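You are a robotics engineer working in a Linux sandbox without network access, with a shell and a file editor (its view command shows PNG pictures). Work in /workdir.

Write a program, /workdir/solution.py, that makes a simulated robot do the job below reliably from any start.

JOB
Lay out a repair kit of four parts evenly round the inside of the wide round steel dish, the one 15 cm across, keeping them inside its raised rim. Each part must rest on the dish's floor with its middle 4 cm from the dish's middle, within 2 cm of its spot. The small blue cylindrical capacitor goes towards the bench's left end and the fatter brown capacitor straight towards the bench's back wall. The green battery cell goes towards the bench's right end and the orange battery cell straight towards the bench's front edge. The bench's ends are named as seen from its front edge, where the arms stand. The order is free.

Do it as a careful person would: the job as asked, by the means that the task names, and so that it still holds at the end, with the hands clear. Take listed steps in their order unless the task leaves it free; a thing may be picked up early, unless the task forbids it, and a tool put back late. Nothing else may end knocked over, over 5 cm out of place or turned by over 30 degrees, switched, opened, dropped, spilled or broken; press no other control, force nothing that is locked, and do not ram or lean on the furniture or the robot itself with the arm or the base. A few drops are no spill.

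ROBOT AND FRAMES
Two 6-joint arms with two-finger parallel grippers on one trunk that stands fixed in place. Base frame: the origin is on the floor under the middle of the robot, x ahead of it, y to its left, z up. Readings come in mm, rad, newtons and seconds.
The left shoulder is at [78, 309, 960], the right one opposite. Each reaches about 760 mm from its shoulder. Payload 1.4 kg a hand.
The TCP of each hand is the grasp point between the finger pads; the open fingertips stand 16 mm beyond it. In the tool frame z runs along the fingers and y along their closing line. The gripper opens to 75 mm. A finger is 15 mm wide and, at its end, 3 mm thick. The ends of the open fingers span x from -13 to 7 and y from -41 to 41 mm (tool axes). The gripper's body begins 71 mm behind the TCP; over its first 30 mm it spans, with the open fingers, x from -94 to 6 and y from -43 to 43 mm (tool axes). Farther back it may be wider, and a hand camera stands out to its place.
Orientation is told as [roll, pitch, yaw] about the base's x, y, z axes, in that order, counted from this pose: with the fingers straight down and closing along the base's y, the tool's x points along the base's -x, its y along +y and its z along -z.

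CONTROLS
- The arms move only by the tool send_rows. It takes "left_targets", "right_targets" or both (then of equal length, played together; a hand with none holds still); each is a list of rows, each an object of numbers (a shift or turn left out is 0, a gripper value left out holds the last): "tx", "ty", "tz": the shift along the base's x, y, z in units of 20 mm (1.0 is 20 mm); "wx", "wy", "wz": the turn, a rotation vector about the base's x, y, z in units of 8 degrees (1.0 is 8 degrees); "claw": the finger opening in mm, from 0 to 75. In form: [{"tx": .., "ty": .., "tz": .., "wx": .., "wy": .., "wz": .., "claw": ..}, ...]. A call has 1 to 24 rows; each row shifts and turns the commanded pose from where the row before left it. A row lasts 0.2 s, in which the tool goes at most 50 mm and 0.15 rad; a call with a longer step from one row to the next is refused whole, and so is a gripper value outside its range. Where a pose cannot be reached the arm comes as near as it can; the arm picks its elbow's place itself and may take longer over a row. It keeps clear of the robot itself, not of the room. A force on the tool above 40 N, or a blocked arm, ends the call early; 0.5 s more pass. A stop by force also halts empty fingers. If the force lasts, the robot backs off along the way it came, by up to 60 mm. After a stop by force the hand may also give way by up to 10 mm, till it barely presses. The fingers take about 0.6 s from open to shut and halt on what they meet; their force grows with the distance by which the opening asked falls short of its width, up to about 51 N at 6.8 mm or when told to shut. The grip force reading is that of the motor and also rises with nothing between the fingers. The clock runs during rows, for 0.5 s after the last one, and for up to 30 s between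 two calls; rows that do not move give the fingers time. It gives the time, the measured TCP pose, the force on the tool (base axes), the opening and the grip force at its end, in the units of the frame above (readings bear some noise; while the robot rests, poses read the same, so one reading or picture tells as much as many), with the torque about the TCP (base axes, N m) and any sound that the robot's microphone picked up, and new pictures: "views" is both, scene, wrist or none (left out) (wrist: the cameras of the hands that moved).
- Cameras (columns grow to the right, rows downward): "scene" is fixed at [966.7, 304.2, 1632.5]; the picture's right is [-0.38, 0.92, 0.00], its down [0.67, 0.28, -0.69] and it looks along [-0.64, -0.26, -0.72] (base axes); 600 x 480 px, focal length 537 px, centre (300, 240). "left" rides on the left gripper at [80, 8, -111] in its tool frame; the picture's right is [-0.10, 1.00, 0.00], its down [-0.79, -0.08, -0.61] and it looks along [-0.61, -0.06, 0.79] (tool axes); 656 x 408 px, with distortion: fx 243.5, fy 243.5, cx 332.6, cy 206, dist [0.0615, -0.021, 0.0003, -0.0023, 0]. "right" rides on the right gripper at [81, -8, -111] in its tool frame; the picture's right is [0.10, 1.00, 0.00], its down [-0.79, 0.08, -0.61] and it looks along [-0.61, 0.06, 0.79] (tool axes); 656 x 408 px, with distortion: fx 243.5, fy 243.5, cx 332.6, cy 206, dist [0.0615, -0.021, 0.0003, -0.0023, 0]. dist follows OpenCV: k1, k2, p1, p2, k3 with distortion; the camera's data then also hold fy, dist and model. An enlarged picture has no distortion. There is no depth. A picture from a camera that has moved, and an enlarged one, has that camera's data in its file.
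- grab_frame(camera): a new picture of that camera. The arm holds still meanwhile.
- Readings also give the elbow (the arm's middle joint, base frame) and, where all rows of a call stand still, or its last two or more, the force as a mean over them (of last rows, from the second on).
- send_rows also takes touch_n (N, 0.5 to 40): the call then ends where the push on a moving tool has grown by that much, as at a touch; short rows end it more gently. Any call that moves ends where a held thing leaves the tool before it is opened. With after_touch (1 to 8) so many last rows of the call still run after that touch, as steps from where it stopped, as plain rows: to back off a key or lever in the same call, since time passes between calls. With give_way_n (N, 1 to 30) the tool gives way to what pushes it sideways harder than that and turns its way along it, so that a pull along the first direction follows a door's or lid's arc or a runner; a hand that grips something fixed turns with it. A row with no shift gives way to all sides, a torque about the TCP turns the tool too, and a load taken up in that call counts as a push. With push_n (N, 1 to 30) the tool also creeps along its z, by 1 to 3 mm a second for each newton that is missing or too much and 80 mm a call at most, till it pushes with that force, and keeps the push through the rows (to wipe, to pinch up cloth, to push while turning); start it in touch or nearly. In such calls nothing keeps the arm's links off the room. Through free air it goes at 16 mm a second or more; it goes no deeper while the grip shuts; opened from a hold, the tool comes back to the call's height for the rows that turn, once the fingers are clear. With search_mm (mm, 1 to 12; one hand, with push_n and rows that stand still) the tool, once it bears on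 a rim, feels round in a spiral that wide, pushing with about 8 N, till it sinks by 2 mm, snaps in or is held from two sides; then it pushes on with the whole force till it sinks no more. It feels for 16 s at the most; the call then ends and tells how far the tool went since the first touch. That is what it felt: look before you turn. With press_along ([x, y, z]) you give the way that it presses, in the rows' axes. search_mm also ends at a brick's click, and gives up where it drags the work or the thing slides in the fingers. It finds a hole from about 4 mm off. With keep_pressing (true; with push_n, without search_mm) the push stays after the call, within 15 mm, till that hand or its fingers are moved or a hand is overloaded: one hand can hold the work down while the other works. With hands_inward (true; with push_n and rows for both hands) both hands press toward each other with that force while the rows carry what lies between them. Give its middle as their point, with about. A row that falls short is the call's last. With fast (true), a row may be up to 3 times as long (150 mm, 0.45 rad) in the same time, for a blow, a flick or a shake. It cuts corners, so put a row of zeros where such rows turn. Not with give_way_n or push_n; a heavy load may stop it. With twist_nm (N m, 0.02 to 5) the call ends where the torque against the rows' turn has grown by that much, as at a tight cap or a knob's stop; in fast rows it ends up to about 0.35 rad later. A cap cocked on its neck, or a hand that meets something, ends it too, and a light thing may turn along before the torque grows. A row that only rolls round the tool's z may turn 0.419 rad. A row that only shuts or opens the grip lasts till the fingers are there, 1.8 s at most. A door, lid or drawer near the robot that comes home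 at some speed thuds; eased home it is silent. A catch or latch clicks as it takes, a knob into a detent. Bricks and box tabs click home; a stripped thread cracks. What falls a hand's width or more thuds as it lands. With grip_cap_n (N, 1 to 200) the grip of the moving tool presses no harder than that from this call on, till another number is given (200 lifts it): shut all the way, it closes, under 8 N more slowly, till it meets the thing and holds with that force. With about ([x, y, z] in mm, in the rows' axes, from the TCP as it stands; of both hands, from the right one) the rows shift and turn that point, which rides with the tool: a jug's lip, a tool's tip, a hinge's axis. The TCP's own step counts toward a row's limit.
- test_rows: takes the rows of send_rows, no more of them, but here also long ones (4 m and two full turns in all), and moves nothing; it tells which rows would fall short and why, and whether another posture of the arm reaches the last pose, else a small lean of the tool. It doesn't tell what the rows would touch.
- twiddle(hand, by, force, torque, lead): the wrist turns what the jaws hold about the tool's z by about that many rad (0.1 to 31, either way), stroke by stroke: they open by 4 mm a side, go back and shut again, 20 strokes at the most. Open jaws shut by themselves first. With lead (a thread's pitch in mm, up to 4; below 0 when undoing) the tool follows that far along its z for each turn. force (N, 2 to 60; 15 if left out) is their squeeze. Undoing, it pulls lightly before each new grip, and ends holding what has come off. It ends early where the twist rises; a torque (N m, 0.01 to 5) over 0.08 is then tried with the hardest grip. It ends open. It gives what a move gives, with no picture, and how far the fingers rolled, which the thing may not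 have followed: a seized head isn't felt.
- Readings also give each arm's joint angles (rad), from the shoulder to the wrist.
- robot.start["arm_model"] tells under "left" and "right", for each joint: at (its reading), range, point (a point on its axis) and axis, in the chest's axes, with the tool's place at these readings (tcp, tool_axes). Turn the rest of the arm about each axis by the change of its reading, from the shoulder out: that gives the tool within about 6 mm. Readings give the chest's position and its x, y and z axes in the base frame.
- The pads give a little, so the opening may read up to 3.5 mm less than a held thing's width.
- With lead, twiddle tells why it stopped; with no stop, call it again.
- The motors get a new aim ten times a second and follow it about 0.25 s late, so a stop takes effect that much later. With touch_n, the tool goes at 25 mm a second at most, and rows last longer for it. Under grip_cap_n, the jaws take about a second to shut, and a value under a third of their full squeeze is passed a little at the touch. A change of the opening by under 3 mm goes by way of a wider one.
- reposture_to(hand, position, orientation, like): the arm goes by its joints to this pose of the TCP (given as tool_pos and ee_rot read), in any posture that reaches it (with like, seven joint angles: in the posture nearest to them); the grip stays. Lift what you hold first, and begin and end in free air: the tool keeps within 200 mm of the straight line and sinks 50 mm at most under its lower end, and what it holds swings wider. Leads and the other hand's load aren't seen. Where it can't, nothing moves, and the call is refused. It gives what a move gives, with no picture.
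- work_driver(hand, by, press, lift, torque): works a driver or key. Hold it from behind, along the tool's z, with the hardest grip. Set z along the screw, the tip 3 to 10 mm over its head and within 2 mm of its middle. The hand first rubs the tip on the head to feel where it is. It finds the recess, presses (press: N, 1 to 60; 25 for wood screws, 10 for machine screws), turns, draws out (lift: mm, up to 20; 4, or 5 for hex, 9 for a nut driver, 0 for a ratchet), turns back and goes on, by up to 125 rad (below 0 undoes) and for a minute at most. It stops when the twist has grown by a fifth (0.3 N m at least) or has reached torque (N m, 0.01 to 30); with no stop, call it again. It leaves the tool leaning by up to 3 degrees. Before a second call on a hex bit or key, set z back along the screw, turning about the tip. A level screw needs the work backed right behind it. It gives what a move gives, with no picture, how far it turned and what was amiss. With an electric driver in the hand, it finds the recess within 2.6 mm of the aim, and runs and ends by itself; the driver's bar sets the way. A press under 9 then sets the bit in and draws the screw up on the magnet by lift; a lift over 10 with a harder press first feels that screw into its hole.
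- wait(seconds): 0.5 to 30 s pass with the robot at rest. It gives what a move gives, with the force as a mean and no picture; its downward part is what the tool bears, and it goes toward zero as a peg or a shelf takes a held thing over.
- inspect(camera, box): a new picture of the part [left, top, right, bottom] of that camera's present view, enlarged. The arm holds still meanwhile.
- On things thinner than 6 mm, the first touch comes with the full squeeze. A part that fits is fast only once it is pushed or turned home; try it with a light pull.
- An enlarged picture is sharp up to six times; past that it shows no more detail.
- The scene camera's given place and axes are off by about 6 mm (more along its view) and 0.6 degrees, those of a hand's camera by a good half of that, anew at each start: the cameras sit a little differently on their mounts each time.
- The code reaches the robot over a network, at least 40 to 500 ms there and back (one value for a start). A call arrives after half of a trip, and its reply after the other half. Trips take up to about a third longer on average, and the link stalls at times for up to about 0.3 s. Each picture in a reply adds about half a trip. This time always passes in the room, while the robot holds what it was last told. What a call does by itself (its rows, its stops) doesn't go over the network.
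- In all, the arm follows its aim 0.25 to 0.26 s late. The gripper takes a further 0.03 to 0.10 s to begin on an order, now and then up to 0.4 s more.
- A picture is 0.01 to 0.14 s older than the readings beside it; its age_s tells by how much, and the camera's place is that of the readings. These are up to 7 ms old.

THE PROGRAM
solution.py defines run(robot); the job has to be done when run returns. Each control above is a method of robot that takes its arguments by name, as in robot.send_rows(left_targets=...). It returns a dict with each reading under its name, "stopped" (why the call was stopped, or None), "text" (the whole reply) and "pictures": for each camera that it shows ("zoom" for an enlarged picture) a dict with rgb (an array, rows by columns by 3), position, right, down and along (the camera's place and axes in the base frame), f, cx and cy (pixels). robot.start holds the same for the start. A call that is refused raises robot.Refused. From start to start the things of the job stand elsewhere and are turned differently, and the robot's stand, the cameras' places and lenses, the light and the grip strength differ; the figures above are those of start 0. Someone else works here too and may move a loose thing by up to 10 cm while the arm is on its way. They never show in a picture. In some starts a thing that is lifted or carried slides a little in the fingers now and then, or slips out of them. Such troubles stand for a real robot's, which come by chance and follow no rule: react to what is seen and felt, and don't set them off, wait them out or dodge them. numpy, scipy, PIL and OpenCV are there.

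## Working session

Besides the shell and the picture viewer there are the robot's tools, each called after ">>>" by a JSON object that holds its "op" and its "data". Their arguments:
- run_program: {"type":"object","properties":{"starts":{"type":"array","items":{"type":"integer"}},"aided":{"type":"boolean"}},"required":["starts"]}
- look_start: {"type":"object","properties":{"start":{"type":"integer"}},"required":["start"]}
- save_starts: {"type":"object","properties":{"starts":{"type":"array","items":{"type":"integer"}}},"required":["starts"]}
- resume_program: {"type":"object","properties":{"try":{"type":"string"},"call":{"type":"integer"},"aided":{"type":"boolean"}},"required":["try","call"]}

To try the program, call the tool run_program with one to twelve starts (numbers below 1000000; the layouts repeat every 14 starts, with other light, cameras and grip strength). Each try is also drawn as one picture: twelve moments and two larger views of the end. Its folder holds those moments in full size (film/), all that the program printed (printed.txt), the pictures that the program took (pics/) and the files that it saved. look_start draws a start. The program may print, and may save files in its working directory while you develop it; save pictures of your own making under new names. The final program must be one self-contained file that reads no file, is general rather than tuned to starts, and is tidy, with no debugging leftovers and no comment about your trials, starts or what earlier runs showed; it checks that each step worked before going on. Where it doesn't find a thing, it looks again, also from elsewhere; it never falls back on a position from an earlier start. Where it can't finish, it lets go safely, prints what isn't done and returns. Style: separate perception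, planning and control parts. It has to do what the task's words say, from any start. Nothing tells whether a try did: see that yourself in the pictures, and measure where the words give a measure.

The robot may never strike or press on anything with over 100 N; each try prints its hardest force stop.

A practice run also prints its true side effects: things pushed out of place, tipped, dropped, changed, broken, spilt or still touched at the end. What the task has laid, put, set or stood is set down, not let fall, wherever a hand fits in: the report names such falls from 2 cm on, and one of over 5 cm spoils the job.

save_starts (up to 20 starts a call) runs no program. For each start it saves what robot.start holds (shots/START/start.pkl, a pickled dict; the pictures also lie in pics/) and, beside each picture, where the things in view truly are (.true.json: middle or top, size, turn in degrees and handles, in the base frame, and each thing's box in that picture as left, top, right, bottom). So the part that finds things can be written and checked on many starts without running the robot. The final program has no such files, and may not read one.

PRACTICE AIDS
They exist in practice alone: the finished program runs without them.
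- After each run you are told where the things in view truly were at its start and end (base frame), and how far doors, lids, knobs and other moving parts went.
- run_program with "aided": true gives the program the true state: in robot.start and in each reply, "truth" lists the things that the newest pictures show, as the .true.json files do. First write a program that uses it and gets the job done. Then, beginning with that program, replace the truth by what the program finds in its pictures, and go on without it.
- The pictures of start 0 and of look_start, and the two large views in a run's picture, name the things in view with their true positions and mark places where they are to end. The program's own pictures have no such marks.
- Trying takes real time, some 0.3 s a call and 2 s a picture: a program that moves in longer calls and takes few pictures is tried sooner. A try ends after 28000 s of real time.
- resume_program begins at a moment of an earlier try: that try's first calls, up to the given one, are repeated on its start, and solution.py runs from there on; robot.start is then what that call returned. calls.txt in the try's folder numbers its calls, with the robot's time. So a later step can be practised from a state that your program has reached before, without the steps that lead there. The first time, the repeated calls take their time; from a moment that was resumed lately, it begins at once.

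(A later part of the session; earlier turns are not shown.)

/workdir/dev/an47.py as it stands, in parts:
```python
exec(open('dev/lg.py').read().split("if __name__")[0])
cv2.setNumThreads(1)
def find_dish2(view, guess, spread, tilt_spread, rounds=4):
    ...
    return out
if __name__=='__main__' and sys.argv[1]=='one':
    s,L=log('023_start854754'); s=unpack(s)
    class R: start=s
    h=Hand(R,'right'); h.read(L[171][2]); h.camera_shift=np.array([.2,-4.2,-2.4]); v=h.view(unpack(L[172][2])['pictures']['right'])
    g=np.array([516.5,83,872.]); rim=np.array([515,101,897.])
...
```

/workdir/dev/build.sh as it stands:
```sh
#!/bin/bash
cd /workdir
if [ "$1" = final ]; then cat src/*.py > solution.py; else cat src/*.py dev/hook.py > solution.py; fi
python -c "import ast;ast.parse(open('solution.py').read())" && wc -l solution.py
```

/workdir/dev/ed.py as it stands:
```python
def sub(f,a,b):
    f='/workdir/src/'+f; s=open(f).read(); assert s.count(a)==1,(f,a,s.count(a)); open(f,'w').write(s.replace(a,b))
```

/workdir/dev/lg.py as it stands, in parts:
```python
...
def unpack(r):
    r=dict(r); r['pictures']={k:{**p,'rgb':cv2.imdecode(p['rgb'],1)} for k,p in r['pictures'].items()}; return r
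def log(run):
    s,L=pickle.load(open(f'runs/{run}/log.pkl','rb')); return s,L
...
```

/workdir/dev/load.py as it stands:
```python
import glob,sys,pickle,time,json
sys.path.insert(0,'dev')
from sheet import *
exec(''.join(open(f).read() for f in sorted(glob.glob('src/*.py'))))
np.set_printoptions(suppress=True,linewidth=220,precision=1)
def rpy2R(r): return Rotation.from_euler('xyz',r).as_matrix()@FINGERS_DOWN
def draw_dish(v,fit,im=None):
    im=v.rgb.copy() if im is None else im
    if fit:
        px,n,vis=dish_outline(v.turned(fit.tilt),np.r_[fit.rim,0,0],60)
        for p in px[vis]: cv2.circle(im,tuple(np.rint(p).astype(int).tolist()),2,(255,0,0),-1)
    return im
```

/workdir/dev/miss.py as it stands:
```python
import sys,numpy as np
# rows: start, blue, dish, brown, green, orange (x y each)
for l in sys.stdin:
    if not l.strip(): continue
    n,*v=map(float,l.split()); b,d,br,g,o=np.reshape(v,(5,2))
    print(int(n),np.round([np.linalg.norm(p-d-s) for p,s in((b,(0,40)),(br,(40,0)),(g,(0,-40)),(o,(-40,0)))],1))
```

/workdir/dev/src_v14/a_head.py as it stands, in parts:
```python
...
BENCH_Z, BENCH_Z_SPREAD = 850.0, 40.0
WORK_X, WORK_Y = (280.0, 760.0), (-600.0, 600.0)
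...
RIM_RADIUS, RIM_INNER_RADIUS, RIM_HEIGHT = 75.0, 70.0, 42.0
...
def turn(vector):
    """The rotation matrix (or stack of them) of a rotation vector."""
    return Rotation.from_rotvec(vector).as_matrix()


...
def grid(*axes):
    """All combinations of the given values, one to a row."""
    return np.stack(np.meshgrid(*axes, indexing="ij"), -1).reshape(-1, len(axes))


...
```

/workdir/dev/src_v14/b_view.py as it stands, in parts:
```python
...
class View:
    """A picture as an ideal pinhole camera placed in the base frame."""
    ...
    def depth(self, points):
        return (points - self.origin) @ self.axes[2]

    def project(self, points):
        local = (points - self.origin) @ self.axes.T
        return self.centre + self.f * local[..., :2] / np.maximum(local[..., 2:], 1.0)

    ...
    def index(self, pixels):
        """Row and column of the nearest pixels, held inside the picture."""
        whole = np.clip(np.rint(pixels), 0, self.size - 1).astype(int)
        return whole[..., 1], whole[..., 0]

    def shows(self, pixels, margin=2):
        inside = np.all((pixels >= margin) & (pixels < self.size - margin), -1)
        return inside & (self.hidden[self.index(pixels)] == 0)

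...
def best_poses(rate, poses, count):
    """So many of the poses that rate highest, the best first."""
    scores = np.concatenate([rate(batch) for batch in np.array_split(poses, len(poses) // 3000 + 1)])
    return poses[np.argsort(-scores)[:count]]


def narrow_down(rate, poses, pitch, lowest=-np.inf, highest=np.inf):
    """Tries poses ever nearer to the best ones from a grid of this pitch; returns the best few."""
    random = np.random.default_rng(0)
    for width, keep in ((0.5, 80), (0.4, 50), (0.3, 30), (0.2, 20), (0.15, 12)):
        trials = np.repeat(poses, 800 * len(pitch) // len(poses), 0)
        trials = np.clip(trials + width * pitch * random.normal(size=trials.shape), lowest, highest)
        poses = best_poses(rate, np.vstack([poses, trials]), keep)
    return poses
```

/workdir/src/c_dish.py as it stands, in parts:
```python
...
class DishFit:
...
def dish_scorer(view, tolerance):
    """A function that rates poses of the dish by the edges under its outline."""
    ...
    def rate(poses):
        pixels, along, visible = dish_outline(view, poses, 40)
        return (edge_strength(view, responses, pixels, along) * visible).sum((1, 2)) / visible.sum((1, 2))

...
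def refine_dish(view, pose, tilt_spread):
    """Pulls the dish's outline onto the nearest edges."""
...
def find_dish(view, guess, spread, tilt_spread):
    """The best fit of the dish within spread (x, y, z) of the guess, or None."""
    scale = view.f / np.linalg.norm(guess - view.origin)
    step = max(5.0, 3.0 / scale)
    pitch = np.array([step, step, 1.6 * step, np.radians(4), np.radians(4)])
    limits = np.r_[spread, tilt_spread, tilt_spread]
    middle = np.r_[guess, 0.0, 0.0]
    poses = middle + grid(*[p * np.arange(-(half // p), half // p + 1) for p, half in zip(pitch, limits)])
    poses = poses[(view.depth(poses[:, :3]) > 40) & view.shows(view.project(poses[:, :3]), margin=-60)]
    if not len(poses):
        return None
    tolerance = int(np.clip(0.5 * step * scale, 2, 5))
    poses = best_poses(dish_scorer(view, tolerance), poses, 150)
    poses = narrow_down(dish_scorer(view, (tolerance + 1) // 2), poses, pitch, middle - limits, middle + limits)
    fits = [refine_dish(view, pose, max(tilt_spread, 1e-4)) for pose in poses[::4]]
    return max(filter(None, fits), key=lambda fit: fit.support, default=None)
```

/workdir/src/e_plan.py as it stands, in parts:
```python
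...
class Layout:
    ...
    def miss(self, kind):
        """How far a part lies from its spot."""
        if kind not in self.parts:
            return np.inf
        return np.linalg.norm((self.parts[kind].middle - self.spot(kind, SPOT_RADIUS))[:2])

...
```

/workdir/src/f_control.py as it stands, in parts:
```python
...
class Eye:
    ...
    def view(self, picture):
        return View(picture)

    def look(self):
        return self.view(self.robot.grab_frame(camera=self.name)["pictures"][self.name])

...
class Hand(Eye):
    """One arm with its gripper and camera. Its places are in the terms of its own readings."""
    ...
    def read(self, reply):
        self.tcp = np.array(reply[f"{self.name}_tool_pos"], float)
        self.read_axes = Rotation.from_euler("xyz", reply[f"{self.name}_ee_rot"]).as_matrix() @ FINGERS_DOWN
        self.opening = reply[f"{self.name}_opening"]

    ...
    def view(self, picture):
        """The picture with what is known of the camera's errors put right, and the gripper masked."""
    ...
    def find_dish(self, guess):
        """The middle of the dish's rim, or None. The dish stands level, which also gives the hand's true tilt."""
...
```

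```bash
cd /workdir && cat > dev/an48.py <<'EOF'
exec(open('dev/an47.py').read().split("if __name__")[0].replace("exec(open('dev/lg.py').read().split(\"","",1) if False else open('dev/an47.py').read().split("if __name__=='__main__' and")[0])
s,L=log('023_start854754'); s=unpack(s)
class R: start=s
h=Hand(R,'right'); h.read(L[171][2]); h.camera_shift=np.array([.2,-4.2,-2.4]); v=h.view(unpack(L[172][2])['pictures']['right'])
g=np.array([516.5,83,872.])
for k in (5,2,8):
    e=np.random.default_rng(k).uniform(-1,1,3)*8*(k>0)
    f=find_dish2(v,g+e,(45,45,56),np.radians(8.1),1)[0]; print(f.rim,np.degrees(f.tilt),f.support)
    for _ in range(3):
        pose=np.r_[v.pivot+turn(-f.tilt)@(f.rim-v.pivot),-f.tilt[:2]]
        print('   pose',pose[:3],[round(float(dish_scorer(v,t)(pose[None])[0]),3) for t in (5,3,2,1)], v.f/np.linalg.norm(g-v.origin))
        f=refine_dish(v,pose,np.radians(8.1)); print('  again',f.rim,np.degrees(f.tilt),f.support)
for k in (4,6):
    e=np.random.default_rng(k).uniform(-1,1,3)*8*(k>0)
    f=find_dish2(v,g+e,(45,45,56),np.radians(8.1),1)[0]; print(f.rim,np.degrees(f.tilt),f.support)
    pose=np.r_[v.pivot+turn(-f.tilt)@(f.rim-v.pivot),-f.tilt[:2]]
    print('   pose',pose[:3],[round(float(dish_scorer(v,t)(pose[None])[0]),3) for t in (5,3,2,1)])
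EOF
OMP_NUM_THREADS=1 python dev/an48.py; grep -n "find_dish" runs/023_start854754/notes.txt | head -40
```

```text
[509.9  99.7 908. ] [-5.6  4.2 -0. ] 0.9598393574297188
   pose [513.2 104.1 919.4] [0.547, 0.649, 0.687, 0.738] 0.9375718299707034
  again [510.   99.6 908.5] [-5.6  3.9 -0. ] 0.8955823293172691
   pose [513.  104.  919.4] [0.545, 0.652, 0.681, 0.736] 0.9375718299707034
  again [510.   99.6 908.4] [-5.6  3.9 -0. ] 0.8795180722891566
   pose [513.  104.  919.3] [0.543, 0.654, 0.679, 0.73] 0.9375718299707034
  again [510.1  99.7 908.4] [-5.6  3.8 -0. ] 0.8795180722891566
[511.6 100.6 906.9] [-5.2  3.4 -0. ] 0.7831325301204819
   pose [514.4 104.8 916.9] [0.537, 0.641, 0.686, 0.692] 0.9375718299707034
  again [510.7  99.8 907.9] [-5.8  3.3 -0. ] 0.7831325301204819
   pose [513.4 104.4 918.5] [0.535, 0.643, 0.681, 0.731] 0.9375718299707034
  again [510.6  99.7 907.8] [-5.9  3.5 -0. ] 0.7911646586345381
   pose [513.4 104.4 918.6] [0.536, 0.647, 0.68, 0.732] 0.9375718299707034
  again [510.6  99.7 907.8] [-5.9  3.5 -0. ] 0.7951807228915663
[511.9 100.7 906.2] [-5.3  3.5 -0. ] 0.7389558232931727
   pose [514.8 105.1 916.5] [0.539, 0.636, 0.692, 0.698] 0.9375718299707034
  again [510.9  99.8 908. ] [-5.8  3.1 -0. ] 0.8192771084337349
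   pose [513.3 104.4 918.2] [0.534, 0.646, 0.691, 0.714] 0.9375718299707034
  again [510.7  99.7 907.8] [-5.9  3.4 -0. ] 0.8232931726907631
   pose [513.4 104.4 918.6] [0.536, 0.648, 0.677, 0.729] 0.9375718299707034
  again [510.5  99.7 907.9] [-5.8  3.5 -0. ] 0.8112449799196787
[528.7 113.  883.1] [ 1.8  8.4 -0. ] 0.43253968253968256
   pose [538.9 110.8 894.4] [0.522, 0.582, 0.59, 0.581]
[531.2 110.3 897.6] [ 4.1  0.5 -0. ] 0.6732283464566929
   pose [531.7 105.9 893.5] [0.476, 0.506, 0.547, 0.55]
5:3 t7 find_dish <dish [516.   77.1 877.1] tilt[ 0. -0. -0.] s0.92> 
6:4 t7 find_dish <dish [516.5  83.2 872.2] tilt[ 0. -0. -0.] s0.83> 
14:13 t31 find_dish <dish [508.9  77.9 894.1] tilt[ 3.6  0.6 -0. ] s0.85> 
28:41 t74 find_dish <dish [507.8  77.  894.3] tilt[-0.  1. -0.] s0.84> 
35:60 t97 find_dish <dish [509.3  79.5 895.4] tilt[ 0.6 -1.1 -0. ] s0.79> 
41:66 t106 find_dish <dish [516.1  77.3 876.9] tilt[ 0. -0. -0.] s0.93> 
42:67 t106 find_dish <dish [516.5  83.2 872.2] tilt[ 0. -0. -0.] s0.82> 
60:100 t160 find_dish <dish [507.3  77.8 898.2] tilt[-1.5  0.6 -0. ] s0.94> 
67:120 t185 find_dish <dish [509.9  78.6 897.4] tilt[ 0.4 -1.4 -0. ] s0.85> 
74:127 t196 find_dish <dish [516.1  77.1 877.1] tilt[ 0. -0. -0.] s0.95> 
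75:128 t196 find_dish <dish [516.5  83.1 872.3] tilt[ 0. -0. -0.] s0.83> 
81:135 t215 find_dish <dish [515.3 101.6 896.5] tilt[-6.2  3.  -0. ] s0.88> 
98:164 t266 find_dish <dish [516.1  77.1 877.1] tilt[ 0. -0. -0.] s0.95> 
99:165 t266 find_dish <dish [516.5  83.  872.3] tilt[ 0. -0. -0.] s0.82> 
105:173 t284 find_dish <dish [527.6 111.1 883.2] tilt[ 0.4  8.4 -0. ] s0.43> 
106:173 t284 find_dish <dish [531.1 110.4 897.7] tilt[ 4.1  0.5 -0. ] s0.68> 
127:227 t369 find_dish <dish [501.2 100.3 912.4] tilt[-8.5  2.8 -0. ] s0.86> 
129:231 t375 find_dish <dish [503.2  95.8 912.5] tilt[-1.7 -0.2 -0. ] s0.95> 
136:259 t407 find_dish <dish [508.9  97.9 910.4] tilt[ 0.7  0.  -0. ] s0.82> 
144:267 t421 find_dish <dish [516.2  77.1 877.1] tilt[ 0. -0. -0.] s0.92> 
145:268 t421 find_dish <dish [516.5  83.  872.3] tilt[ 0. -0. -0.] s0.82> 
149:274 t438 find_dish <dish [507.1  78.3 896. ] tilt[-1.   1.2 -0. ] s0.88> 
160:298 t470 find_dish <dish [508.4  80.5 896.7] tilt[ 0.3  0.  -0. ] s0.91> 
167:319 t496 find_dish <dish [508.3  77.9 898.1] tilt[-0.  -0.1 -0. ] s0.81> 
175:327 t509 find_dish <dish [516.1  76.7 877.3] tilt[ 0. -0. -0.] s0.92> 
176:328 t509 find_dish <dish [516.7  83.  872.3] tilt[ 0. -0. -0.] s0.84> 
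198:378 t584 find_dish <dish [507.2  99.7 908.6] tilt[-1.8  0.1 -0. ] s0.83> 
205:399 t610 find_dish <dish [508.   98.1 911. ] tilt[ 1.7 -0.2 -0. ] s0.86> 
215:409 t626 find_dish <dish [516.   76.  877.7] tilt[ 0. -0. -0.] s0.91> 
216:410 t626 find_dish <dish [516.7  83.  872.3] tilt[ 0. -0. -0.] s0.84> 
219:414 t634 find_dish <dish [510.6  78.9 897.1] tilt[ 0.7 -1.2 -0. ] s0.81> 
227:424 t649 find_dish <dish [516.   76.1 877.7] tilt[ 0. -0. -0.] s0.91> 
228:425 t649 find_dish <dish [516.7  83.  872.3] tilt[ 0. -0. -0.] s0.84> 
```

```bash
cd /workdir && cat > dev/an49.py <<'EOF'
exec(open('dev/lg.py').read().split("if __name__")[0])
cv2.setNumThreads(1)
def climb(rate, poses, pitch, lowest, highest, tries=12):
    random = np.random.default_rng(0)
    for width in (0.4, 0.3, 0.2):
        trials = poses + width * pitch * random.normal(size=(tries, *poses.shape))
        trials[0] = poses
        trials = np.clip(trials, lowest, highest)
        poses = trials[np.argmax([rate(batch) for batch in trials], 0), np.arange(len(poses))]
    return poses
def variants(view, guess, spread, tilt_spread):
    scale = view.f / np.linalg.norm(guess - view.origin)
    step = max(5.0, 3.0 / scale)
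    pitch = np.array([step, step, 1.6 * step, np.radians(4), np.radians(4)])
    limits = np.r_[spread, tilt_spread, tilt_spread]
    middle = np.r_[guess, 0.0, 0.0]
    poses = middle + grid(*[p * np.arange(-(half // p), half // p + 1) for p, half in zip(pitch, limits)])
    poses = poses[(view.depth(poses[:, :3]) > 40) & view.shows(view.project(poses[:, :3]), margin=-60)]
    tolerance = int(np.clip(0.5 * step * scale, 2, 5))
    coarse, fine = dish_scorer(view, tolerance), dish_scorer(view, (tolerance + 1) // 2)
    top = best_poses(coarse, poses, 1500)
    def fin(p):
        best = narrow_down(fine, p, pitch, middle - limits, middle + limits)
        fits = [refine_dish(view, pose, max(tilt_spread, 1e-4)) for pose in best[::4]]
        return max(filter(None, fits), key=lambda fit: fit.support, default=None)
    out={}
    out['base']=fin(top[:150])
    for n in (400,1000):
        t=time.time()
        c=climb(coarse,top[:n],pitch,middle-limits,middle+limits)
        out['climb%d'%n]=fin(best_poses(fine,c,100))
    return out
if sys.argv[1]=='one':
    s,L=log('023_start854754'); s=unpack(s)
    class R: start=s
    h=Hand(R,'right'); h.read(L[171][2]); h.camera_shift=np.array([.2,-4.2,-2.4]); v=h.view(unpack(L[172][2])['pictures']['right'])
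    g=np.array([516.5,83,872.]); rim=np.array([515,101,897.])
    for k in range(16):
        e=np.random.default_rng(k).uniform(-1,1,3)*8*(k>0)
        t=time.time(); fs=variants(v,g+e,(45,45,56),np.radians(8.1))
        print(k,{n:(np.round(f.rim).tolist(),round(float(f.support),2)) if f else None for n,f in fs.items()},round(time.time()-t,1))
else:
    D=pickle.load(open('data/dishviews.pk','rb')); part=int(sys.argv[1]); starts={}; res=[]
    sel=[(n,d) for n,d in enumerate(D) if d['support']<0.86 or int(d['run'].split('start')[1])%14==12]
    print(len(sel))
    for n,d in sel[part::2]:
        if d['run'] not in starts: starts={d['run']:unpack(log(d['run'])[0])}
        class R: start=starts[d['run']]
        h=Hand(R,d['side']); h.read(d['reply']); h.camera_shift=d['shift']
        v=h.view({**d['pic'],'rgb':cv2.imdecode(d['pic']['rgb'],1)})
        rim=d['rim'] if (d['run'],d['call'])!=('021_start132284',141) else np.array([512.9,101.2,906.6])
        err=np.random.default_rng(n+1000).uniform(-1,1,3)*[30,30,45]
        fs=variants(v,rim+err,(45,45,56),np.radians(8.1))
        res.append([n,d['run'],d['call'],d['support'],{k:(np.linalg.norm(f.rim-rim) if f else 999,f.support if f else 0) for k,f in fs.items()}])
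    pickle.dump(res,open(f'data/an49_{part}.p','wb'))
EOF
OMP_NUM_THREADS=1 python dev/an49.py one
```

```text
0 {'base': ([512.0, 100.0, 907.0], 0.78), 'climb400': ([510.0, 100.0, 908.0], 0.93), 'climb1000': ([510.0, 100.0, 908.0], 0.9)} 4.4
1 {'base': ([529.0, 113.0, 883.0], 0.44), 'climb400': ([510.0, 100.0, 908.0], 0.91), 'climb1000': ([510.0, 100.0, 908.0], 0.91)} 4.4
2 {'base': ([512.0, 101.0, 907.0], 0.78), 'climb400': ([510.0, 100.0, 908.0], 0.91), 'climb1000': ([510.0, 100.0, 908.0], 0.93)} 4.3
3 {'base': ([529.0, 113.0, 884.0], 0.43), 'climb400': ([512.0, 100.0, 906.0], 0.83), 'climb1000': ([510.0, 100.0, 908.0], 0.92)} 4.2
4 {'base': ([529.0, 113.0, 883.0], 0.43), 'climb400': ([515.0, 100.0, 902.0], 0.74), 'climb1000': ([510.0, 100.0, 908.0], 0.9)} 4.4
5 {'base': ([510.0, 100.0, 908.0], 0.96), 'climb400': ([512.0, 100.0, 906.0], 0.83), 'climb1000': ([512.0, 100.0, 906.0], 0.84)} 4.5
6 {'base': ([531.0, 110.0, 898.0], 0.67), 'climb400': ([510.0, 100.0, 908.0], 0.86), 'climb1000': ([510.0, 100.0, 908.0], 0.87)} 4.8
7 {'base': ([529.0, 113.0, 882.0], 0.44), 'climb400': ([512.0, 101.0, 907.0], 0.76), 'climb1000': ([510.0, 100.0, 908.0], 0.9)} 4.9
8 {'base': ([512.0, 101.0, 906.0], 0.74), 'climb400': ([510.0, 100.0, 908.0], 0.89), 'climb1000': ([510.0, 100.0, 908.0], 0.93)} 6.2
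9 {'base': ([530.0, 110.0, 893.0], 0.48), 'climb400': ([512.0, 100.0, 906.0], 0.83), 'climb1000': ([510.0, 100.0, 908.0], 0.94)} 5.6
10 {'base': ([527.0, 110.0, 883.0], 0.46), 'climb400': ([512.0, 100.0, 906.0], 0.83), 'climb1000': ([510.0, 100.0, 908.0], 0.91)} 6.0
11 {'base': ([514.0, 100.0, 902.0], 0.72), 'climb400': ([512.0, 100.0, 906.0], 0.84), 'climb1000': ([510.0, 100.0, 908.0], 0.88)} 5.4
12 {'base': ([529.0, 110.0, 893.0], 0.46), 'climb400': ([510.0, 100.0, 908.0], 0.93), 'climb1000': ([510.0, 100.0, 908.0], 0.92)} 6.2
13 {'base': ([529.0, 113.0, 883.0], 0.43), 'climb400': ([510.0, 100.0, 908.0], 0.89), 'climb1000': ([510.0, 100.0, 908.0], 0.92)} 5.7
14 {'base': ([530.0, 110.0, 892.0], 0.48), 'climb400': ([512.0, 100.0, 907.0], 0.77), 'climb1000': ([512.0, 100.0, 906.0], 0.83)} 6.0
15 {'base': ([510.0, 100.0, 908.0], 0.94), 'climb400': ([512.0, 101.0, 907.0], 0.76), 'climb1000': ([510.0, 100.0, 908.0], 0.92)} 5.6
```

```bash
cd /workdir && (OMP_NUM_THREADS=1 python dev/an49.py 0 & OMP_NUM_THREADS=1 python dev/an49.py 1; wait) && python - <<'EOF'
import pickle,numpy as np
R=pickle.load(open('data/an49_0.p','rb'))+pickle.load(open('data/an49_1.p','rb'))
for k in R[0][4]:
    d=np.array([r[4][k] for r in R]); print(k,len(d),'bad',(d[:,0]>10).sum(),'bad accepted',((d[:,0]>10)&(d[:,1]>.66)).sum(),'mean sup',d[:,1].mean().round(3),'<.76',(d[:,1]<.76).sum(),'<.66',(d[:,1]<.66).sum())
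for r in R:
    if any(v[0]>8 or v[1]<.72 for v in r[4].values()): print(r[:3],round(r[3],2),{k:np.round(v,2).tolist() for k,v in r[4].items()})
EOF
```

```text
Still running in the background as job /tmp/bash_jobs.1000/91fed0ae8b1b (pid 10090).
```

```bash
cat /tmp/bash_jobs.1000/91fed0ae8b1b/stdout /tmp/bash_jobs.1000/91fed0ae8b1b/stderr
```

```text
190
190
base 190 bad 0 bad accepted 0 mean sup 0.831 <.76 8 <.66 1
climb400 190 bad 0 bad accepted 0 mean sup 0.83 <.76 6 <.66 1
climb1000 190 bad 0 bad accepted 0 mean sup 0.831 <.76 12 <.66 1
[65, '014_start101', 255] 0.81 {'base': [8.3, 0.68], 'climb400': [4.03, 0.85], 'climb1000': [0.94, 0.8]}
[79, '014_start103', 280] 0.83 {'base': [1.26, 0.83], 'climb400': [0.7, 0.7], 'climb1000': [0.56, 0.72]}
[92, '014_start105', 285] 0.81 {'base': [6.59, 0.6], 'climb400': [7.23, 0.64], 'climb1000': [7.09, 0.64]}
[53, '014_start100', 63] 0.81 {'base': [1.7, 0.71], 'climb400': [1.75, 0.79], 'climb1000': [3.74, 0.67]}
[148, '015_start113', 254] 0.74 {'base': [9.02, 0.79], 'climb400': [9.05, 0.8], 'climb1000': [9.02, 0.81]}
[291, '018_start194', 13] 0.82 {'base': [8.45, 0.66], 'climb400': [3.27, 0.77], 'climb1000': [8.53, 0.68]}
```

```bash
cd /workdir && cp -r src dev/src_023 && python - <<'EOF'
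exec(open('dev/ed.py').read())
sub('b_view.py','''def narrow_down(''','''def climb(rate, poses, pitch, lowest, highest):
    """Moves each pose from a grid of this pitch to the best one near it, so that none is judged by a near miss."""
    random = np.random.default_rng(0)
    for width in (0.4, 0.3, 0.2):
        steps = width * pitch * random.normal(size=(11, *poses.shape))
        trials = np.clip([poses, *(poses + steps)], lowest, highest)
        poses = trials[np.argmax([rate(batch) for batch in trials], 0), np.arange(len(poses))]
    return poses


def narrow_down(''')
sub('c_dish.py','''    poses = best_poses(dish_scorer(view, tolerance), poses, 150)
    poses = narrow_down(dish_scorer(view, (tolerance + 1) // 2), poses, pitch, middle - limits, middle + limits)
    fits = [refine_dish(view, pose, max(tilt_spread, 1e-4)) for pose in poses[::4]]
''','''    coarse, fine = dish_scorer(view, tolerance), dish_scorer(view, (tolerance + 1) // 2)
    poses = climb(coarse, best_poses(coarse, poses, 1000), pitch, middle - limits, middle + limits)
    poses = narrow_down(fine, best_poses(fine, poses, 100), pitch, middle - limits, middle + limits)
    fits = [refine_dish(view, pose, max(tilt_spread, 1e-4)) for pose in poses[::3]]
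''')
EOF
ls shots | head -50 | tr '\n' ' '; ls shots/0 shots/0/pics; head -c 900 shots/0/pics/*scene*.true.json; ls runs | tail -30 | tr '\n' ' '
```

```text
0 1 10 11 12 13 14 15 16 17 18 19 2 3 4 5 6 7 8 9 shots/0:
pics
start.pkl

shots/0/pics:
000_left.json
000_left.png
000_left.true.json
000_right.json
000_right.png
000_right.true.json
000_scene.json
000_scene.png
000_scene.true.json
{"time_s": 0.0, "things": [{"name": "capacitor", "centre": [480.0, 373.0, 856.0], "size": [43.0, 12.0, 12.0], "yaw": -90.0, "tilt": 0, "foot_top_z": [850.0, 862.0], "box": [440, 373, 467, 386]}, {"name": "steel parts dish", "centre": [469.0, -108.0, 871.0], "size": [150.0, 146.0, 42.0], "yaw": -90.0, "tilt": 0, "foot_top_z": [850.0, 892.0], "box": [149, 240, 233, 309]}, {"name": "capacitor", "centre": [517.0, 297.0, 858.0], "size": [49.0, 15.0, 15.0], "yaw": -90.0, "tilt": 0, "foot_top_z": [850.0, 865.0], "box": [385, 374, 417, 390]}, {"name": "battery cell", "centre": [481.0, -326.0, 857.0], "size": [50.0, 14.0, 14.0], "yaw": -90.0, "tilt": 0, "foot_top_z": [850.0, 864.0], "box": [80, 246, 106, 260]}, {"name": "battery cell", "centre": [545.0, -325.0, 857.0], "size": [50.0, 14.0, 14.0], "yaw": -90.0, "tilt": 0, "foot_top_z": [850.0, 864.0], "box": [59, 269, 85, 284]}, {"name": "windowed019_start972904 020_start132284 020_start187403 020_start24333 020_start254925 020_start293157 020_start334399 020_start397981 020_start457800 020_start513135 020_start698976 020_start714906 020_start749243 021_start132284 022_start132284 022_start164 022_start171 022_start177 023_start172990 023_start339124 023_start341918 023_start348752 023_start557022 023_start819778 023_start829400 023_start830408 023_start854754 023_start873315 023_start932174 023_start939626 
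```

```bash
cd /workdir && cat > dev/an50.py <<'EOF'
exec(open('dev/lg.py').read().split("if __name__")[0])
cv2.setNumThreads(1)
part=int(sys.argv[1])
middle = np.array([np.mean(WORK_X), np.mean(WORK_Y), BENCH_Z + RIM_HEIGHT])
runs=sorted(glob.glob('runs/02[03]_start*')+glob.glob('runs/019_start*'))
for r in runs[part::2]:
    try: s,L=log(r[5:])
    except Exception as e: continue
    pics=[(i,n,kw,x) for i,(n,kw,x) in enumerate(L) if n in('grab_frame','inspect') and kw.get('camera')=='scene'][:2]
    v=View(unpack(pics[0][3])['pictures']['scene']); z=View(unpack(pics[1][3])['pictures']['zoom'])
    t=time.time(); f=find_dish(v,middle,(np.ptp(WORK_X)/2,np.ptp(WORK_Y)/2,BENCH_Z_SPREAD),0.0); t=time.time()-t
    g=find_dish(z,f.rim,(12.,12.,20.),0.0)
    old=[l.strip() for l in open(r+'/notes.txt') if 'find_dish' in l][1]
    print(r,f.rim,round(f.support,2),g.rim,round(g.support,2),'%.1fs'%t,old[old.index('<'):])
EOF
(OMP_NUM_THREADS=1 python dev/an50.py 0 & OMP_NUM_THREADS=1 python dev/an50.py 1; wait)
```

```text
runs/023_start172990 [438.9 -12.  891.7] 0.91 [438.2 -12.4 891. ] 0.9 6.3s <dish [438.2 -12.4 891. ] tilt[-0.  0. -0.] s0.90>
runs/023_start341918 [560.6  16.9 876.6] 0.95 [560.5  13.5 872.3] 0.92 6.2s <dish [560.5  13.5 872.3] tilt[-0. -0. -0.] s0.92>
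runs/023_start557022 [476.1  74.7 891.8] 0.93 [476.9  69.6 886.7] 0.89 6.6s <dish [476.9  69.6 886.7] tilt[-0. -0. -0.] s0.89>
runs/023_start829400 [505.5  89.5 896.7] 0.96 [502.   84.7 889.5] 0.97 6.1s <dish [502.   84.7 889.6] tilt[ 0. -0. -0.] s0.97>
runs/023_start854754 [516.   76.9 877.2] 0.92 [516.5  83.2 872.2] 0.83 5.7s <dish [516.5  83.2 872.2] tilt[ 0. -0. -0.] s0.83>
runs/023_start932174 [507.8  80.4 893.2] 0.99 [506.3  76.5 888.7] 0.96 6.4s <dish [506.3  76.5 888.8] tilt[ 0. -0. -0.] s0.96>
runs/023_start339124 [507.7  94.  897.4] 0.99 [507.4  88.8 893. ] 0.93 7.5s <dish [507.4  88.8 893. ] tilt[-0.  0. -0.] s0.93>
runs/023_start348752 [506.3  89.6 893.1] 0.96 [506.8  85.1 887.5] 0.92 6.2s <dish [506.8  85.1 887.5] tilt[-0. -0. -0.] s0.92>
runs/023_start819778 [492.   19.8 897.6] 0.99 [490.   16.2 894.4] 0.95 6.2s <dish [489.9  16.2 894.4] tilt[ 0. -0. -0.] s0.95>
runs/023_start830408 [507.7  88.4 885.3] 0.97 [505.4  83.3 880.4] 0.93 5.9s <dish [505.4  83.3 880.4] tilt[-0.  0. -0.] s0.93>
runs/023_start873315 [551.6  63.5 894.2] 0.98 [549.2  63.4 891.1] 0.97 5.9s <dish [549.2  63.4 891.1] tilt[ 0.  0. -0.] s0.97>
runs/023_start939626 [500.1 100.8 892.3] 0.97 [496.7 101.6 886.7] 0.98 6.6s <dish [496.7 101.6 886.7] tilt[-0.  0. -0.] s0.98>
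```

```bash
cd /workdir && dev/build.sh final && cp solution.py dev/final_024.py && awk 'length>120' solution.py | wc -l; python -m pyflakes solution.py 2>&1 | head; grep -n "open(\|pickle\|truth\|import" solution.py; python - <<'EOF'
import numpy as np,glob
used={int(p.split('start')[1]) for p in glob.glob('runs/*start*') if p.split('start')[1].isdigit()}
r=np.random.default_rng(2412); out=[]
for l in list(r.permutation(14))+list(r.permutation(14))[:10]:
    n=int(r.integers(1000,71000))*14+int(l); assert n not in used; out.append(n)
print(out[:12],[n%14 for n in out[:12]]); print(out[12:],[n%14 for n in out[12:]])
EOF
```

```text
1525 solution.py
0
python3.13: No module named pyflakes
7:import copy
8:from collections import Counter
9:from dataclasses import dataclass, replace
11:import cv2
12:import numpy as np
13:from scipy.ndimage import map_coordinates
14:from scipy.optimize import least_squares
15:from scipy.spatial.transform import Rotation
[963359, 38860, 559639, 211626, 877937, 31515, 103277, 965356, 736650, 916864, 439147, 554562] [5, 10, 3, 2, 11, 1, 13, 0, 12, 4, 9, 8]
[578235, 853012, 217095, 519095, 179532, 475295, 799278, 819286, 297876, 326146, 143655, 867013] [7, 6, 11, 3, 10, 9, 4, 6, 12, 2, 1, 7]
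```

>>> {"op": "run_program", "data": {"starts": [963359,38860,559639,211626,877937,31515,103277,965356,736650,916864,439147,554562]}}

```text
start 963359: the program ran to its end; ended at 425 s after 279 calls; force stops 0; side effects: none; picture: runs/024_start963359/film.png
truly, at the start (base frame, mm): capacitor middle [429.0, 237.0, 856.0], turned -90.0 degrees; steel parts dish middle [424.0, -63.0, 871.0], turned -90.0 degrees; capacitor middle [528.0, 190.0, 858.0], turned -90.0 degrees; battery cell middle [449.0, -330.0, 857.0], turned -90.0 degrees; battery cell middle [534.0, -316.0, 857.0], turned -90.0 degrees; red test probe middle [634.0, -366.0, 856.0], turned -90.0 degrees
truly, at the end (base frame, mm): capacitor middle [421.0, -21.0, 870.0], turned 168.0 degrees; steel parts dish middle [424.0, -63.0, 871.0], turned -90.0 degrees; capacitor middle [464.0, -70.0, 872.0], turned -71.0 degrees; battery cell middle [426.0, -102.0, 871.0], turned 169.0 degrees; battery cell middle [384.0, -64.0, 871.0], turned -81.0 degrees; red test probe middle [634.0, -366.0, 856.0], turned -90.0 degrees
truly, parts that move: test key slides from 0 (shut) to 2 (open) mm: -0 at the start, -0 to -0 on the way, -0 at the end; tester socket lever turns from 0 (shut) to 85 (open) degrees: 0 at the start, 0 to 0 on the way, 0 at the end; colour trimmer turns from 0 (shut) to 240 (open) degrees: 40 at the start, 40 to 40 on the way, 40 at the end
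All four parts lie on their spots.

start 38860: the program ran to its end; ended at 468 s after 288 calls; force stops 0; side effects: none; picture: runs/024_start38860/film.png
truly, at the start (base frame, mm): capacitor middle [484.0, 230.0, 856.0], turned -90.0 degrees; steel parts dish middle [564.0, 29.0, 871.0], turned -90.0 degrees; capacitor middle [557.0, 205.0, 858.0], turned -90.0 degrees; battery cell middle [391.0, -283.0, 857.0], turned -90.0 degrees; battery cell middle [476.0, -265.0, 857.0], turned -90.0 degrees; blue wiping cloth middle [474.0, 778.0, 851.0]; windowed chip middle [653.0, 478.0, 859.0], turned -92.0 degrees; spare memory chip middle [652.0, 535.0, 858.0], turned -95.0 degrees; tester socket lever middle [685.0, 389.0, 901.0], turned to 0.0 degrees (shut 0.0, open 85.0); chip tray middle [672.0, 500.0, 854.0], turned -90.0 degrees
truly, at the end (base frame, mm): capacitor middle [569.0, 71.0, 870.0], turned 22.0 degrees; steel parts dish middle [564.0, 29.0, 871.0], turned -90.0 degrees; capacitor middle [609.0, 28.0, 872.0], turned -68.0 degrees; battery cell middle [562.0, -7.0, 871.0], turned -151.0 degrees; battery cell middle [526.0, 28.0, 871.0], turned -130.0 degrees; red test probe middle [634.0, -366.0, 856.0], turned -90.0 degrees
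truly, parts that move: tester socket lever turns from 0 (shut) to 85 (open) degrees: 0 at the start, 0 to 0 on the way, 0 at the end; colour trimmer turns from 0 (shut) to 240 (open) degrees: 40 at the start, 40 to 40 on the way, 40 at the end; test key slides from 0 (shut) to 2 (open) mm: -0 at the start, -0 to -0 on the way, -0 at the end
All four parts lie on their spots.

start 559639: the program ran to its end; ended at 484 s after 282 calls; force stops 0; side effects: none; picture: runs/024_start559639/film.png
truly, at the start (base frame, mm): capacitor middle [407.0, 216.0, 856.0], turned -90.0 degrees; steel parts dish middle [423.0, 85.0, 871.0], turned -90.0 degrees; capacitor middle [439.0, 278.0, 858.0], turned -90.0 degrees; battery cell middle [478.0, -306.0, 857.0], turned -90.0 degrees; battery cell middle [531.0, -289.0, 857.0], turned -90.0 degrees; blue wiping cloth middle [424.0, 778.0, 851.0]; windowed chip middle [603.0, 478.0, 859.0], turned -92.0 degrees; spare memory chip middle [602.0, 535.0, 858.0], turned -95.0 degrees; chip tray middle [622.0, 500.0, 854.0], turned -90.0 degrees; tester socket lever middle [635.0, 389.0, 901.0], turned to 0.0 degrees (shut 0.0, open 85.0); windowed chip middle [641.0, 478.0, 859.0], turned -87.0 degrees; spare memory chip middle [642.0, 535.0, 858.0], turned -86.0 degrees; test key middle [642.0, 330.0, 878.0], slid to -0.0 (shut 0.0, open 2.0); processor chip middle [672.0, -26.0, 861.0], turned -90.0 degrees
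truly, at the end (base frame, mm): capacitor middle [390.0, 60.0, 870.0], turned 177.0 degrees; steel parts dish middle [388.0, 20.0, 871.0], turned -90.0 degrees; capacitor middle [426.0, 24.0, 872.0], turned 87.0 degrees; battery cell middle [390.0, -19.0, 871.0], turned 168.0 degrees; battery cell middle [349.0, 21.0, 871.0], turned -91.0 degrees; red test probe middle [584.0, -366.0, 856.0], turned -90.0 degrees; red banana plug middle [616.0, -345.0, 855.0], turned 63.0 degrees
truly, parts that move: tester socket lever turns from 0 (shut) to 85 (open) degrees: 0 at the start, 0 to 0 on the way, 0 at the end; test key slides from 0 (shut) to 2 (open) mm: -0 at the start, -0 to -0 on the way, -0 at the end; colour trimmer turns from 0 (shut) to 240 (open) degrees: 40 at the start, 40 to 40 on the way, 40 at the end
All four parts lie on their spots.

start 211626: the program ran to its end; ended at 599 s after 286 calls; force stops 0; side effects: none; picture: runs/024_start211626/film.png
truly, at the start (base frame, mm): capacitor middle [531.0, 266.0, 856.0], turned -90.0 degrees; steel parts dish middle [509.0, 93.0, 871.0], turned -90.0 degrees; capacitor middle [591.0, 318.0, 858.0], turned -90.0 degrees; battery cell middle [428.0, -263.0, 857.0], turned -90.0 degrees; battery cell middle [603.0, -262.0, 857.0], turned -90.0 degrees; blue wiping cloth middle [474.0, 828.0, 851.0]; windowed chip middle [653.0, 528.0, 859.0], turned -92.0 degrees
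truly, at the end (base frame, mm): capacitor middle [508.0, 132.0, 870.0], turned 177.0 degrees; steel parts dish middle [509.0, 93.0, 871.0], turned -90.0 degrees; capacitor middle [550.0, 90.0, 872.0], turned 108.0 degrees; battery cell middle [508.0, 60.0, 871.0], turned 158.0 degrees; battery cell middle [473.0, 94.0, 871.0], turned -91.0 degrees
truly, parts that move: colour trimmer turns from 0 (shut) to 240 (open) degrees: 40 at the start, 40 to 40 on the way, 40 at the end; test key slides from 0 (shut) to 2 (open) mm: -0 at the start, -0 to -0 on the way, -0 at the end; tester socket lever turns from 0 (shut) to 85 (open) degrees: 0 at the start, 0 to 0 on the way, 0 at the end
All four parts lie on their spots.

start 877937: the program ran to its end; ended at 433 s after 269 calls; force stops 0; side effects: none; picture: runs/024_start877937/film.png
truly, at the start (base frame, mm): capacitor middle [441.0, 247.0, 856.0], turned -90.0 degrees; steel parts dish middle [486.0, -29.0, 871.0], turned -90.0 degrees; capacitor middle [548.0, 196.0, 858.0], turned -90.0 degrees; battery cell middle [526.0, -332.0, 857.0], turned -90.0 degrees; battery cell middle [632.0, -323.0, 857.0], turned -90.0 degrees
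truly, at the end (base frame, mm): capacitor middle [483.0, 12.0, 870.0], turned 167.0 degrees; steel parts dish middle [486.0, -29.0, 871.0], turned -90.0 degrees; capacitor middle [529.0, -35.0, 872.0], turned -74.0 degrees; battery cell middle [483.0, -68.0, 871.0], turned -10.0 degrees; battery cell middle [436.0, -30.0, 871.0], turned 90.0 degrees
truly, parts that move: test key slides from 0 (shut) to 2 (open) mm: -0 at the start, -0 to -0 on the way, -0 at the end; tester socket lever turns from 0 (shut) to 85 (open) degrees: 0 at the start, 0 to 0 on the way, 0 at the end; colour trimmer turns from 0 (shut) to 240 (open) degrees: 40 at the start, 40 to 40 on the way, 40 at the end
All four parts lie on their spots.

start 31515: the program ran to its end; ended at 542 s after 296 calls; force stops 0; side effects: none; picture: runs/024_start31515/film.png
truly, at the start (base frame, mm): capacitor middle [491.0, 282.0, 856.0], turned -90.0 degrees; steel parts dish middle [499.0, -81.0, 871.0], turned -90.0 degrees; capacitor middle [519.0, 393.0, 858.0], turned -90.0 degrees; battery cell middle [468.0, -274.0, 857.0], turned -90.0 degrees; battery cell middle [596.0, -253.0, 857.0], turned -90.0 degrees; windowed chip middle [653.0, 528.0, 859.0], turned -92.0 degrees; tester socket lever middle [685.0, 440.0, 901.0], turned to 0.0 degrees (shut 0.0, open 85.0); chip tray middle [672.0, 550.0, 854.0], turned -90.0 degrees
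truly, at the end (base frame, mm): capacitor middle [496.0, -40.0, 870.0], turned 147.0 degrees; steel parts dish middle [499.0, -81.0, 871.0], turned -90.0 degrees; capacitor middle [540.0, -75.0, 872.0], turned 98.0 degrees; battery cell middle [494.0, -120.0, 871.0], turned 167.0 degrees; battery cell middle [454.0, -85.0, 871.0], turned -91.0 degrees; red test probe middle [634.0, -316.0, 856.0], turned -90.0 degrees
truly, parts that move: tester socket lever turns from 0 (shut) to 85 (open) degrees: 0 at the start, 0 to 0 on the way, 0 at the end; test key slides from 0 (shut) to 2 (open) mm: -0 at the start, -0 to -0 on the way, -0 at the end; eraser timer dial turns from 0 (shut) to 270 (open) degrees: 0 at the start, 0 to 0 on the way, 0 at the end; colour trimmer turns from 0 (shut) to 240 (open) degrees: 40 at the start, 40 to 40 on the way, 40 at the end
All four parts lie on their spots.

start 103277: the program ran to its end; ended at 537 s after 270 calls; force stops 0; side effects: none; picture: runs/024_start103277/film.png
truly, at the start (base frame, mm): capacitor middle [398.0, 266.0, 856.0], turned -90.0 degrees; steel parts dish middle [525.0, 28.0, 871.0], turned -90.0 degrees; capacitor middle [553.0, 223.0, 858.0], turned -90.0 degrees; battery cell middle [458.0, -280.0, 857.0], turned -90.0 degrees; battery cell middle [594.0, -271.0, 857.0], turned -90.0 degrees; blue wiping cloth middle [474.0, 778.0, 851.0]; windowed chip middle [653.0, 478.0, 859.0], turned -92.0 degrees; spare memory chip middle [652.0, 535.0, 858.0], turned -95.0 degrees; chip tray middle [672.0, 500.0, 854.0], turned -90.0 degrees; tester socket lever middle [685.0, 389.0, 901.0], turned to 0.0 degrees (shut 0.0, open 85.0)
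truly, at the end (base frame, mm): capacitor middle [517.0, 69.0, 870.0], turned 172.0 degrees; steel parts dish middle [525.0, 28.0, 871.0], turned -90.0 degrees; capacitor middle [568.0, 26.0, 872.0], turned -68.0 degrees; battery cell middle [527.0, -10.0, 871.0], turned 171.0 degrees; battery cell middle [488.0, 32.0, 871.0], turned -101.0 degrees; red test probe middle [634.0, -366.0, 856.0], turned -90.0 degrees
truly, parts that move: tester socket lever turns from 0 (shut) to 85 (open) degrees: 0 at the start, 0 to 0 on the way, 0 at the end; colour trimmer turns from 0 (shut) to 240 (open) degrees: 40 at the start, 40 to 40 on the way, 40 at the end; test key slides from 0 (shut) to 2 (open) mm: -0 at the start, -0 to -0 on the way, -0 at the end
All four parts lie on their spots.

start 965356: the program ran to its end; ended at 462 s after 275 calls; force stops 0; side effects: none; picture: runs/024_start965356/film.png
truly, at the start (base frame, mm): capacitor middle [480.0, 373.0, 856.0], turned -90.0 degrees; steel parts dish middle [469.0, -108.0, 871.0], turned -90.0 degrees; capacitor middle [517.0, 297.0, 858.0], turned -90.0 degrees; battery cell middle [481.0, -326.0, 857.0], turned -90.0 degrees; battery cell middle [545.0, -325.0, 857.0], turned -90.0 degrees; windowed chip middle [653.0, 478.0, 859.0], turned -92.0 degrees; spare memory chip middle [652.0, 535.0, 858.0], turned -95.0 degrees; blue wiping cloth middle [474.0, 778.0, 851.0]; tester socket lever middle [685.0, 389.0, 901.0], turned to 0.0 degrees (shut 0.0, open 85.0); red test probe middle [634.0, -366.0, 856.0], turned -90.0 degrees; chip tray middle [672.0, 500.0, 854.0], turned -90.0 degrees; red banana plug middle [666.0, -345.0, 855.0], turned 63.0 degrees; windowed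 chip middle [691.0, 478.0, 859.0], turned -87.0 degrees
truly, at the end (base frame, mm): capacitor middle [464.0, -68.0, 870.0], turned 148.0 degrees; steel parts dish middle [469.0, -108.0, 871.0], turned -90.0 degrees; capacitor middle [512.0, -113.0, 872.0], turned -70.0 degrees; battery cell middle [471.0, -147.0, 871.0], turned 170.0 degrees; battery cell middle [427.0, -109.0, 871.0], turned 91.0 degrees; red test probe middle [634.0, -366.0, 856.0], turned -90.0 degrees
truly, parts that move: tester socket lever turns from 0 (shut) to 85 (open) degrees: 0 at the start, 0 to 0 on the way, 0 at the end; test key slides from 0 (shut) to 2 (open) mm: -0 at the start, -0 to -0 on the way, -0 at the end; eraser timer dial turns from 0 (shut) to 270 (open) degrees: 0 at the start, 0 to 0 on the way, 0 at the end; colour trimmer turns from 0 (shut) to 240 (open) degrees: 40 at the start, 40 to 40 on the way, 40 at the end
All four parts lie on their spots.

start 736650: the program ran to its end; ended at 514 s after 331 calls; force stops 0; side effects: none; picture: runs/024_start736650/film.png
truly, at the start (base frame, mm): capacitor middle [466.0, 269.0, 856.0], turned -90.0 degrees; steel parts dish middle [508.0, 83.0, 871.0], turned -90.0 degrees; capacitor middle [591.0, 317.0, 858.0], turned -90.0 degrees; battery cell middle [455.0, -265.0, 857.0], turned -90.0 degrees; battery cell middle [583.0, -256.0, 857.0], turned -90.0 degrees; windowed chip middle [653.0, 528.0, 859.0], turned -92.0 degrees; spare memory chip middle [652.0, 585.0, 858.0], turned -95.0 degrees
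truly, at the end (base frame, mm): capacitor middle [525.0, 175.0, 870.0], turned 179.0 degrees; steel parts dish middle [527.0, 136.0, 871.0], turned -92.0 degrees; capacitor middle [564.0, 139.0, 872.0], turned 108.0 degrees; battery cell middle [531.0, 105.0, 871.0], turned -131.0 degrees; battery cell middle [490.0, 136.0, 871.0], turned -70.0 degrees; red test probe middle [634.0, -316.0, 856.0], turned -90.0 degrees
truly, parts that move: colour trimmer turns from 0 (shut) to 240 (open) degrees: 40 at the start, 40 to 40 on the way, 40 at the end; test key slides from 0 (shut) to 2 (open) mm: -0 at the start, -0 to -0 on the way, -0 at the end; tester socket lever turns from 0 (shut) to 85 (open) degrees: 0 at the start, 0 to 0 on the way, 0 at the end
All four parts lie on their spots.

start 916864: the program ran to its end; ended at 451 s after 282 calls; force stops 0; side effects: none; picture: runs/024_start916864/film.png
truly, at the start (base frame, mm): capacitor middle [508.0, 259.0, 856.0], turned -90.0 degrees; steel parts dish middle [477.0, 76.0, 871.0], turned -90.0 degrees; capacitor middle [549.0, 244.0, 858.0], turned -90.0 degrees; battery cell middle [407.0, -265.0, 857.0], turned -90.0 degrees; battery cell middle [570.0, -247.0, 857.0], turned -90.0 degrees; windowed chip middle [653.0, 528.0, 859.0], turned -92.0 degrees; spare memory chip middle [652.0, 585.0, 858.0], turned -95.0 degrees; blue wiping cloth middle [473.0, 828.0, 851.0]
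truly, at the end (base frame, mm): capacitor middle [476.0, 119.0, 870.0], turned 10.0 degrees; steel parts dish middle [477.0, 76.0, 871.0], turned -90.0 degrees; capacitor middle [519.0, 74.0, 872.0], turned -78.0 degrees; battery cell middle [476.0, 33.0, 871.0], turned -180.0 degrees; battery cell middle [438.0, 76.0, 871.0], turned -91.0 degrees
truly, parts that move: colour trimmer turns from 0 (shut) to 240 (open) degrees: 40 at the start, 40 to 40 on the way, 40 at the end; test key slides from 0 (shut) to 2 (open) mm: -0 at the start, -0 to -0 on the way, -0 at the end; tester socket lever turns from 0 (shut) to 85 (open) degrees: 0 at the start, 0 to 0 on the way, 0 at the end
All four parts lie on their spots.

start 439147: the program ran to its end; ended at 579 s after 341 calls; force stops 0; side effects: none; picture: runs/024_start439147/film.png
truly, at the start (base frame, mm): capacitor middle [555.0, 286.0, 856.0], turned -90.0 degrees; steel parts dish middle [555.0, 69.0, 871.0], turned -90.0 degrees; capacitor middle [615.0, 393.0, 858.0], turned -90.0 degrees; battery cell middle [554.0, -290.0, 857.0], turned -90.0 degrees; battery cell middle [581.0, -276.0, 857.0], turned -90.0 degrees; blue wiping cloth middle [524.0, 778.0, 851.0]
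truly, at the end (base frame, mm): capacitor middle [556.0, 110.0, 870.0], turned 179.0 degrees; steel parts dish middle [555.0, 69.0, 871.0], turned -90.0 degrees; capacitor middle [594.0, 65.0, 872.0], turned 106.0 degrees; battery cell middle [555.0, 37.0, 871.0], turned 41.0 degrees; battery cell middle [515.0, 72.0, 871.0], turned 77.0 degrees
truly, parts that move: colour trimmer turns from 0 (shut) to 240 (open) degrees: 40 at the start, 40 to 40 on the way, 40 at the end; test key slides from 0 (shut) to 2 (open) mm: -0 at the start, -0 to -0 on the way, -0 at the end; tester socket lever turns from 0 (shut) to 85 (open) degrees: 0 at the start, 0 to 0 on the way, 0 at the end; eraser timer dial turns from 0 (shut) to 270 (open) degrees: 0 at the start, 0 to 0 on the way, 0 at the end
All four parts lie on their spots.

start 554562: the program ran to its end; ended at 465 s after 286 calls; force stops 0; side effects: none; picture: runs/024_start554562/film.png
truly, at the start (base frame, mm): capacitor middle [431.0, 293.0, 856.0], turned -90.0 degrees; steel parts dish middle [494.0, 18.0, 871.0], turned -90.0 degrees; capacitor middle [492.0, 316.0, 858.0], turned -90.0 degrees; battery cell middle [499.0, -278.0, 857.0], turned -90.0 degrees; battery cell middle [602.0, -263.0, 857.0], turned -90.0 degrees; blue wiping cloth middle [474.0, 778.0, 851.0]; windowed chip middle [653.0, 478.0, 859.0], turned -92.0 degrees; spare memory chip middle [652.0, 535.0, 858.0], turned -95.0 degrees; chip tray middle [672.0, 500.0, 854.0], turned -90.0 degrees; tester socket lever middle [685.0, 389.0, 901.0], turned to 0.0 degrees (shut 0.0, open 85.0)
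truly, at the end (base frame, mm): capacitor middle [488.0, 58.0, 870.0], turned 177.0 degrees; steel parts dish middle [494.0, 18.0, 871.0], turned -90.0 degrees; capacitor middle [537.0, 12.0, 872.0], turned -78.0 degrees; battery cell middle [497.0, -23.0, 871.0], turned 171.0 degrees; battery cell middle [453.0, 20.0, 871.0], turned -90.0 degrees; red test probe middle [634.0, -366.0, 856.0], turned -90.0 degrees
truly, parts that move: tester socket lever turns from 0 (shut) to 85 (open) degrees: 0 at the start, 0 to 0 on the way, 0 at the end; colour trimmer turns from 0 (shut) to 240 (open) degrees: 40 at the start, 40 to 40 on the way, 40 at the end; test key slides from 0 (shut) to 2 (open) mm: -0 at the start, -0 to -0 on the way, -0 at the end
All four parts lie on their spots.
```

```bash
cd /workdir && python dev/miss.py <<'EOF'
963359 421 -21 424 -63 464 -70 426 -102 384 -64
38860 569 71 564 29 609 28 562 -7 526 28
559639 390 60 388 20 426 24 390 -19 349 21
211626 508 132 509 93 550 90 508 60 473 94
877937 483 12 486 -29 529 -35 483 -68 436 -30
31515 496 -40 499 -81 540 -75 494 -120 454 -85
103277 517 69 525 28 568 26 527 -10 488 32
965356 464 -68 469 -108 512 -113 471 -147 427 -109
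736650 525 175 527 136 564 139 531 105 490 136
916864 476 119 477 76 519 74 476 33 438 76
439147 556 110 555 69 594 65 555 37 515 72
554562 488 58 494 18 537 12 497 -23 453 20
EOF
cat runs/024_start*/printed.txt | sort | uniq -c; ls runs/024_start559639
```

```text
963359 [3.6 7.  2.2 1. ]
38860 [5.4 5.1 4.5 2.2]
559639 [2.  4.5 2.2 1.4]
211626 [1.4 3.2 7.1 4.1]
877937 [ 3.2  6.7  3.2 10. ]
31515 [3.2 6.1 5.1 6.4]
103277 [8.1 3.6 2.8 5. ]
965356 [5.  5.8 2.2 2.2]
736650 [2.2 4.2 9.8 3. ]
916864 [3.2 2.8 3.2 1. ]
439147 [1.4 4.1 8.  3. ]
554562 [6.  6.7 3.2 2.2]
     12 All four parts lie on their spots.
calls.txt
film
film.png
pics
printed.txt
solution.py
```

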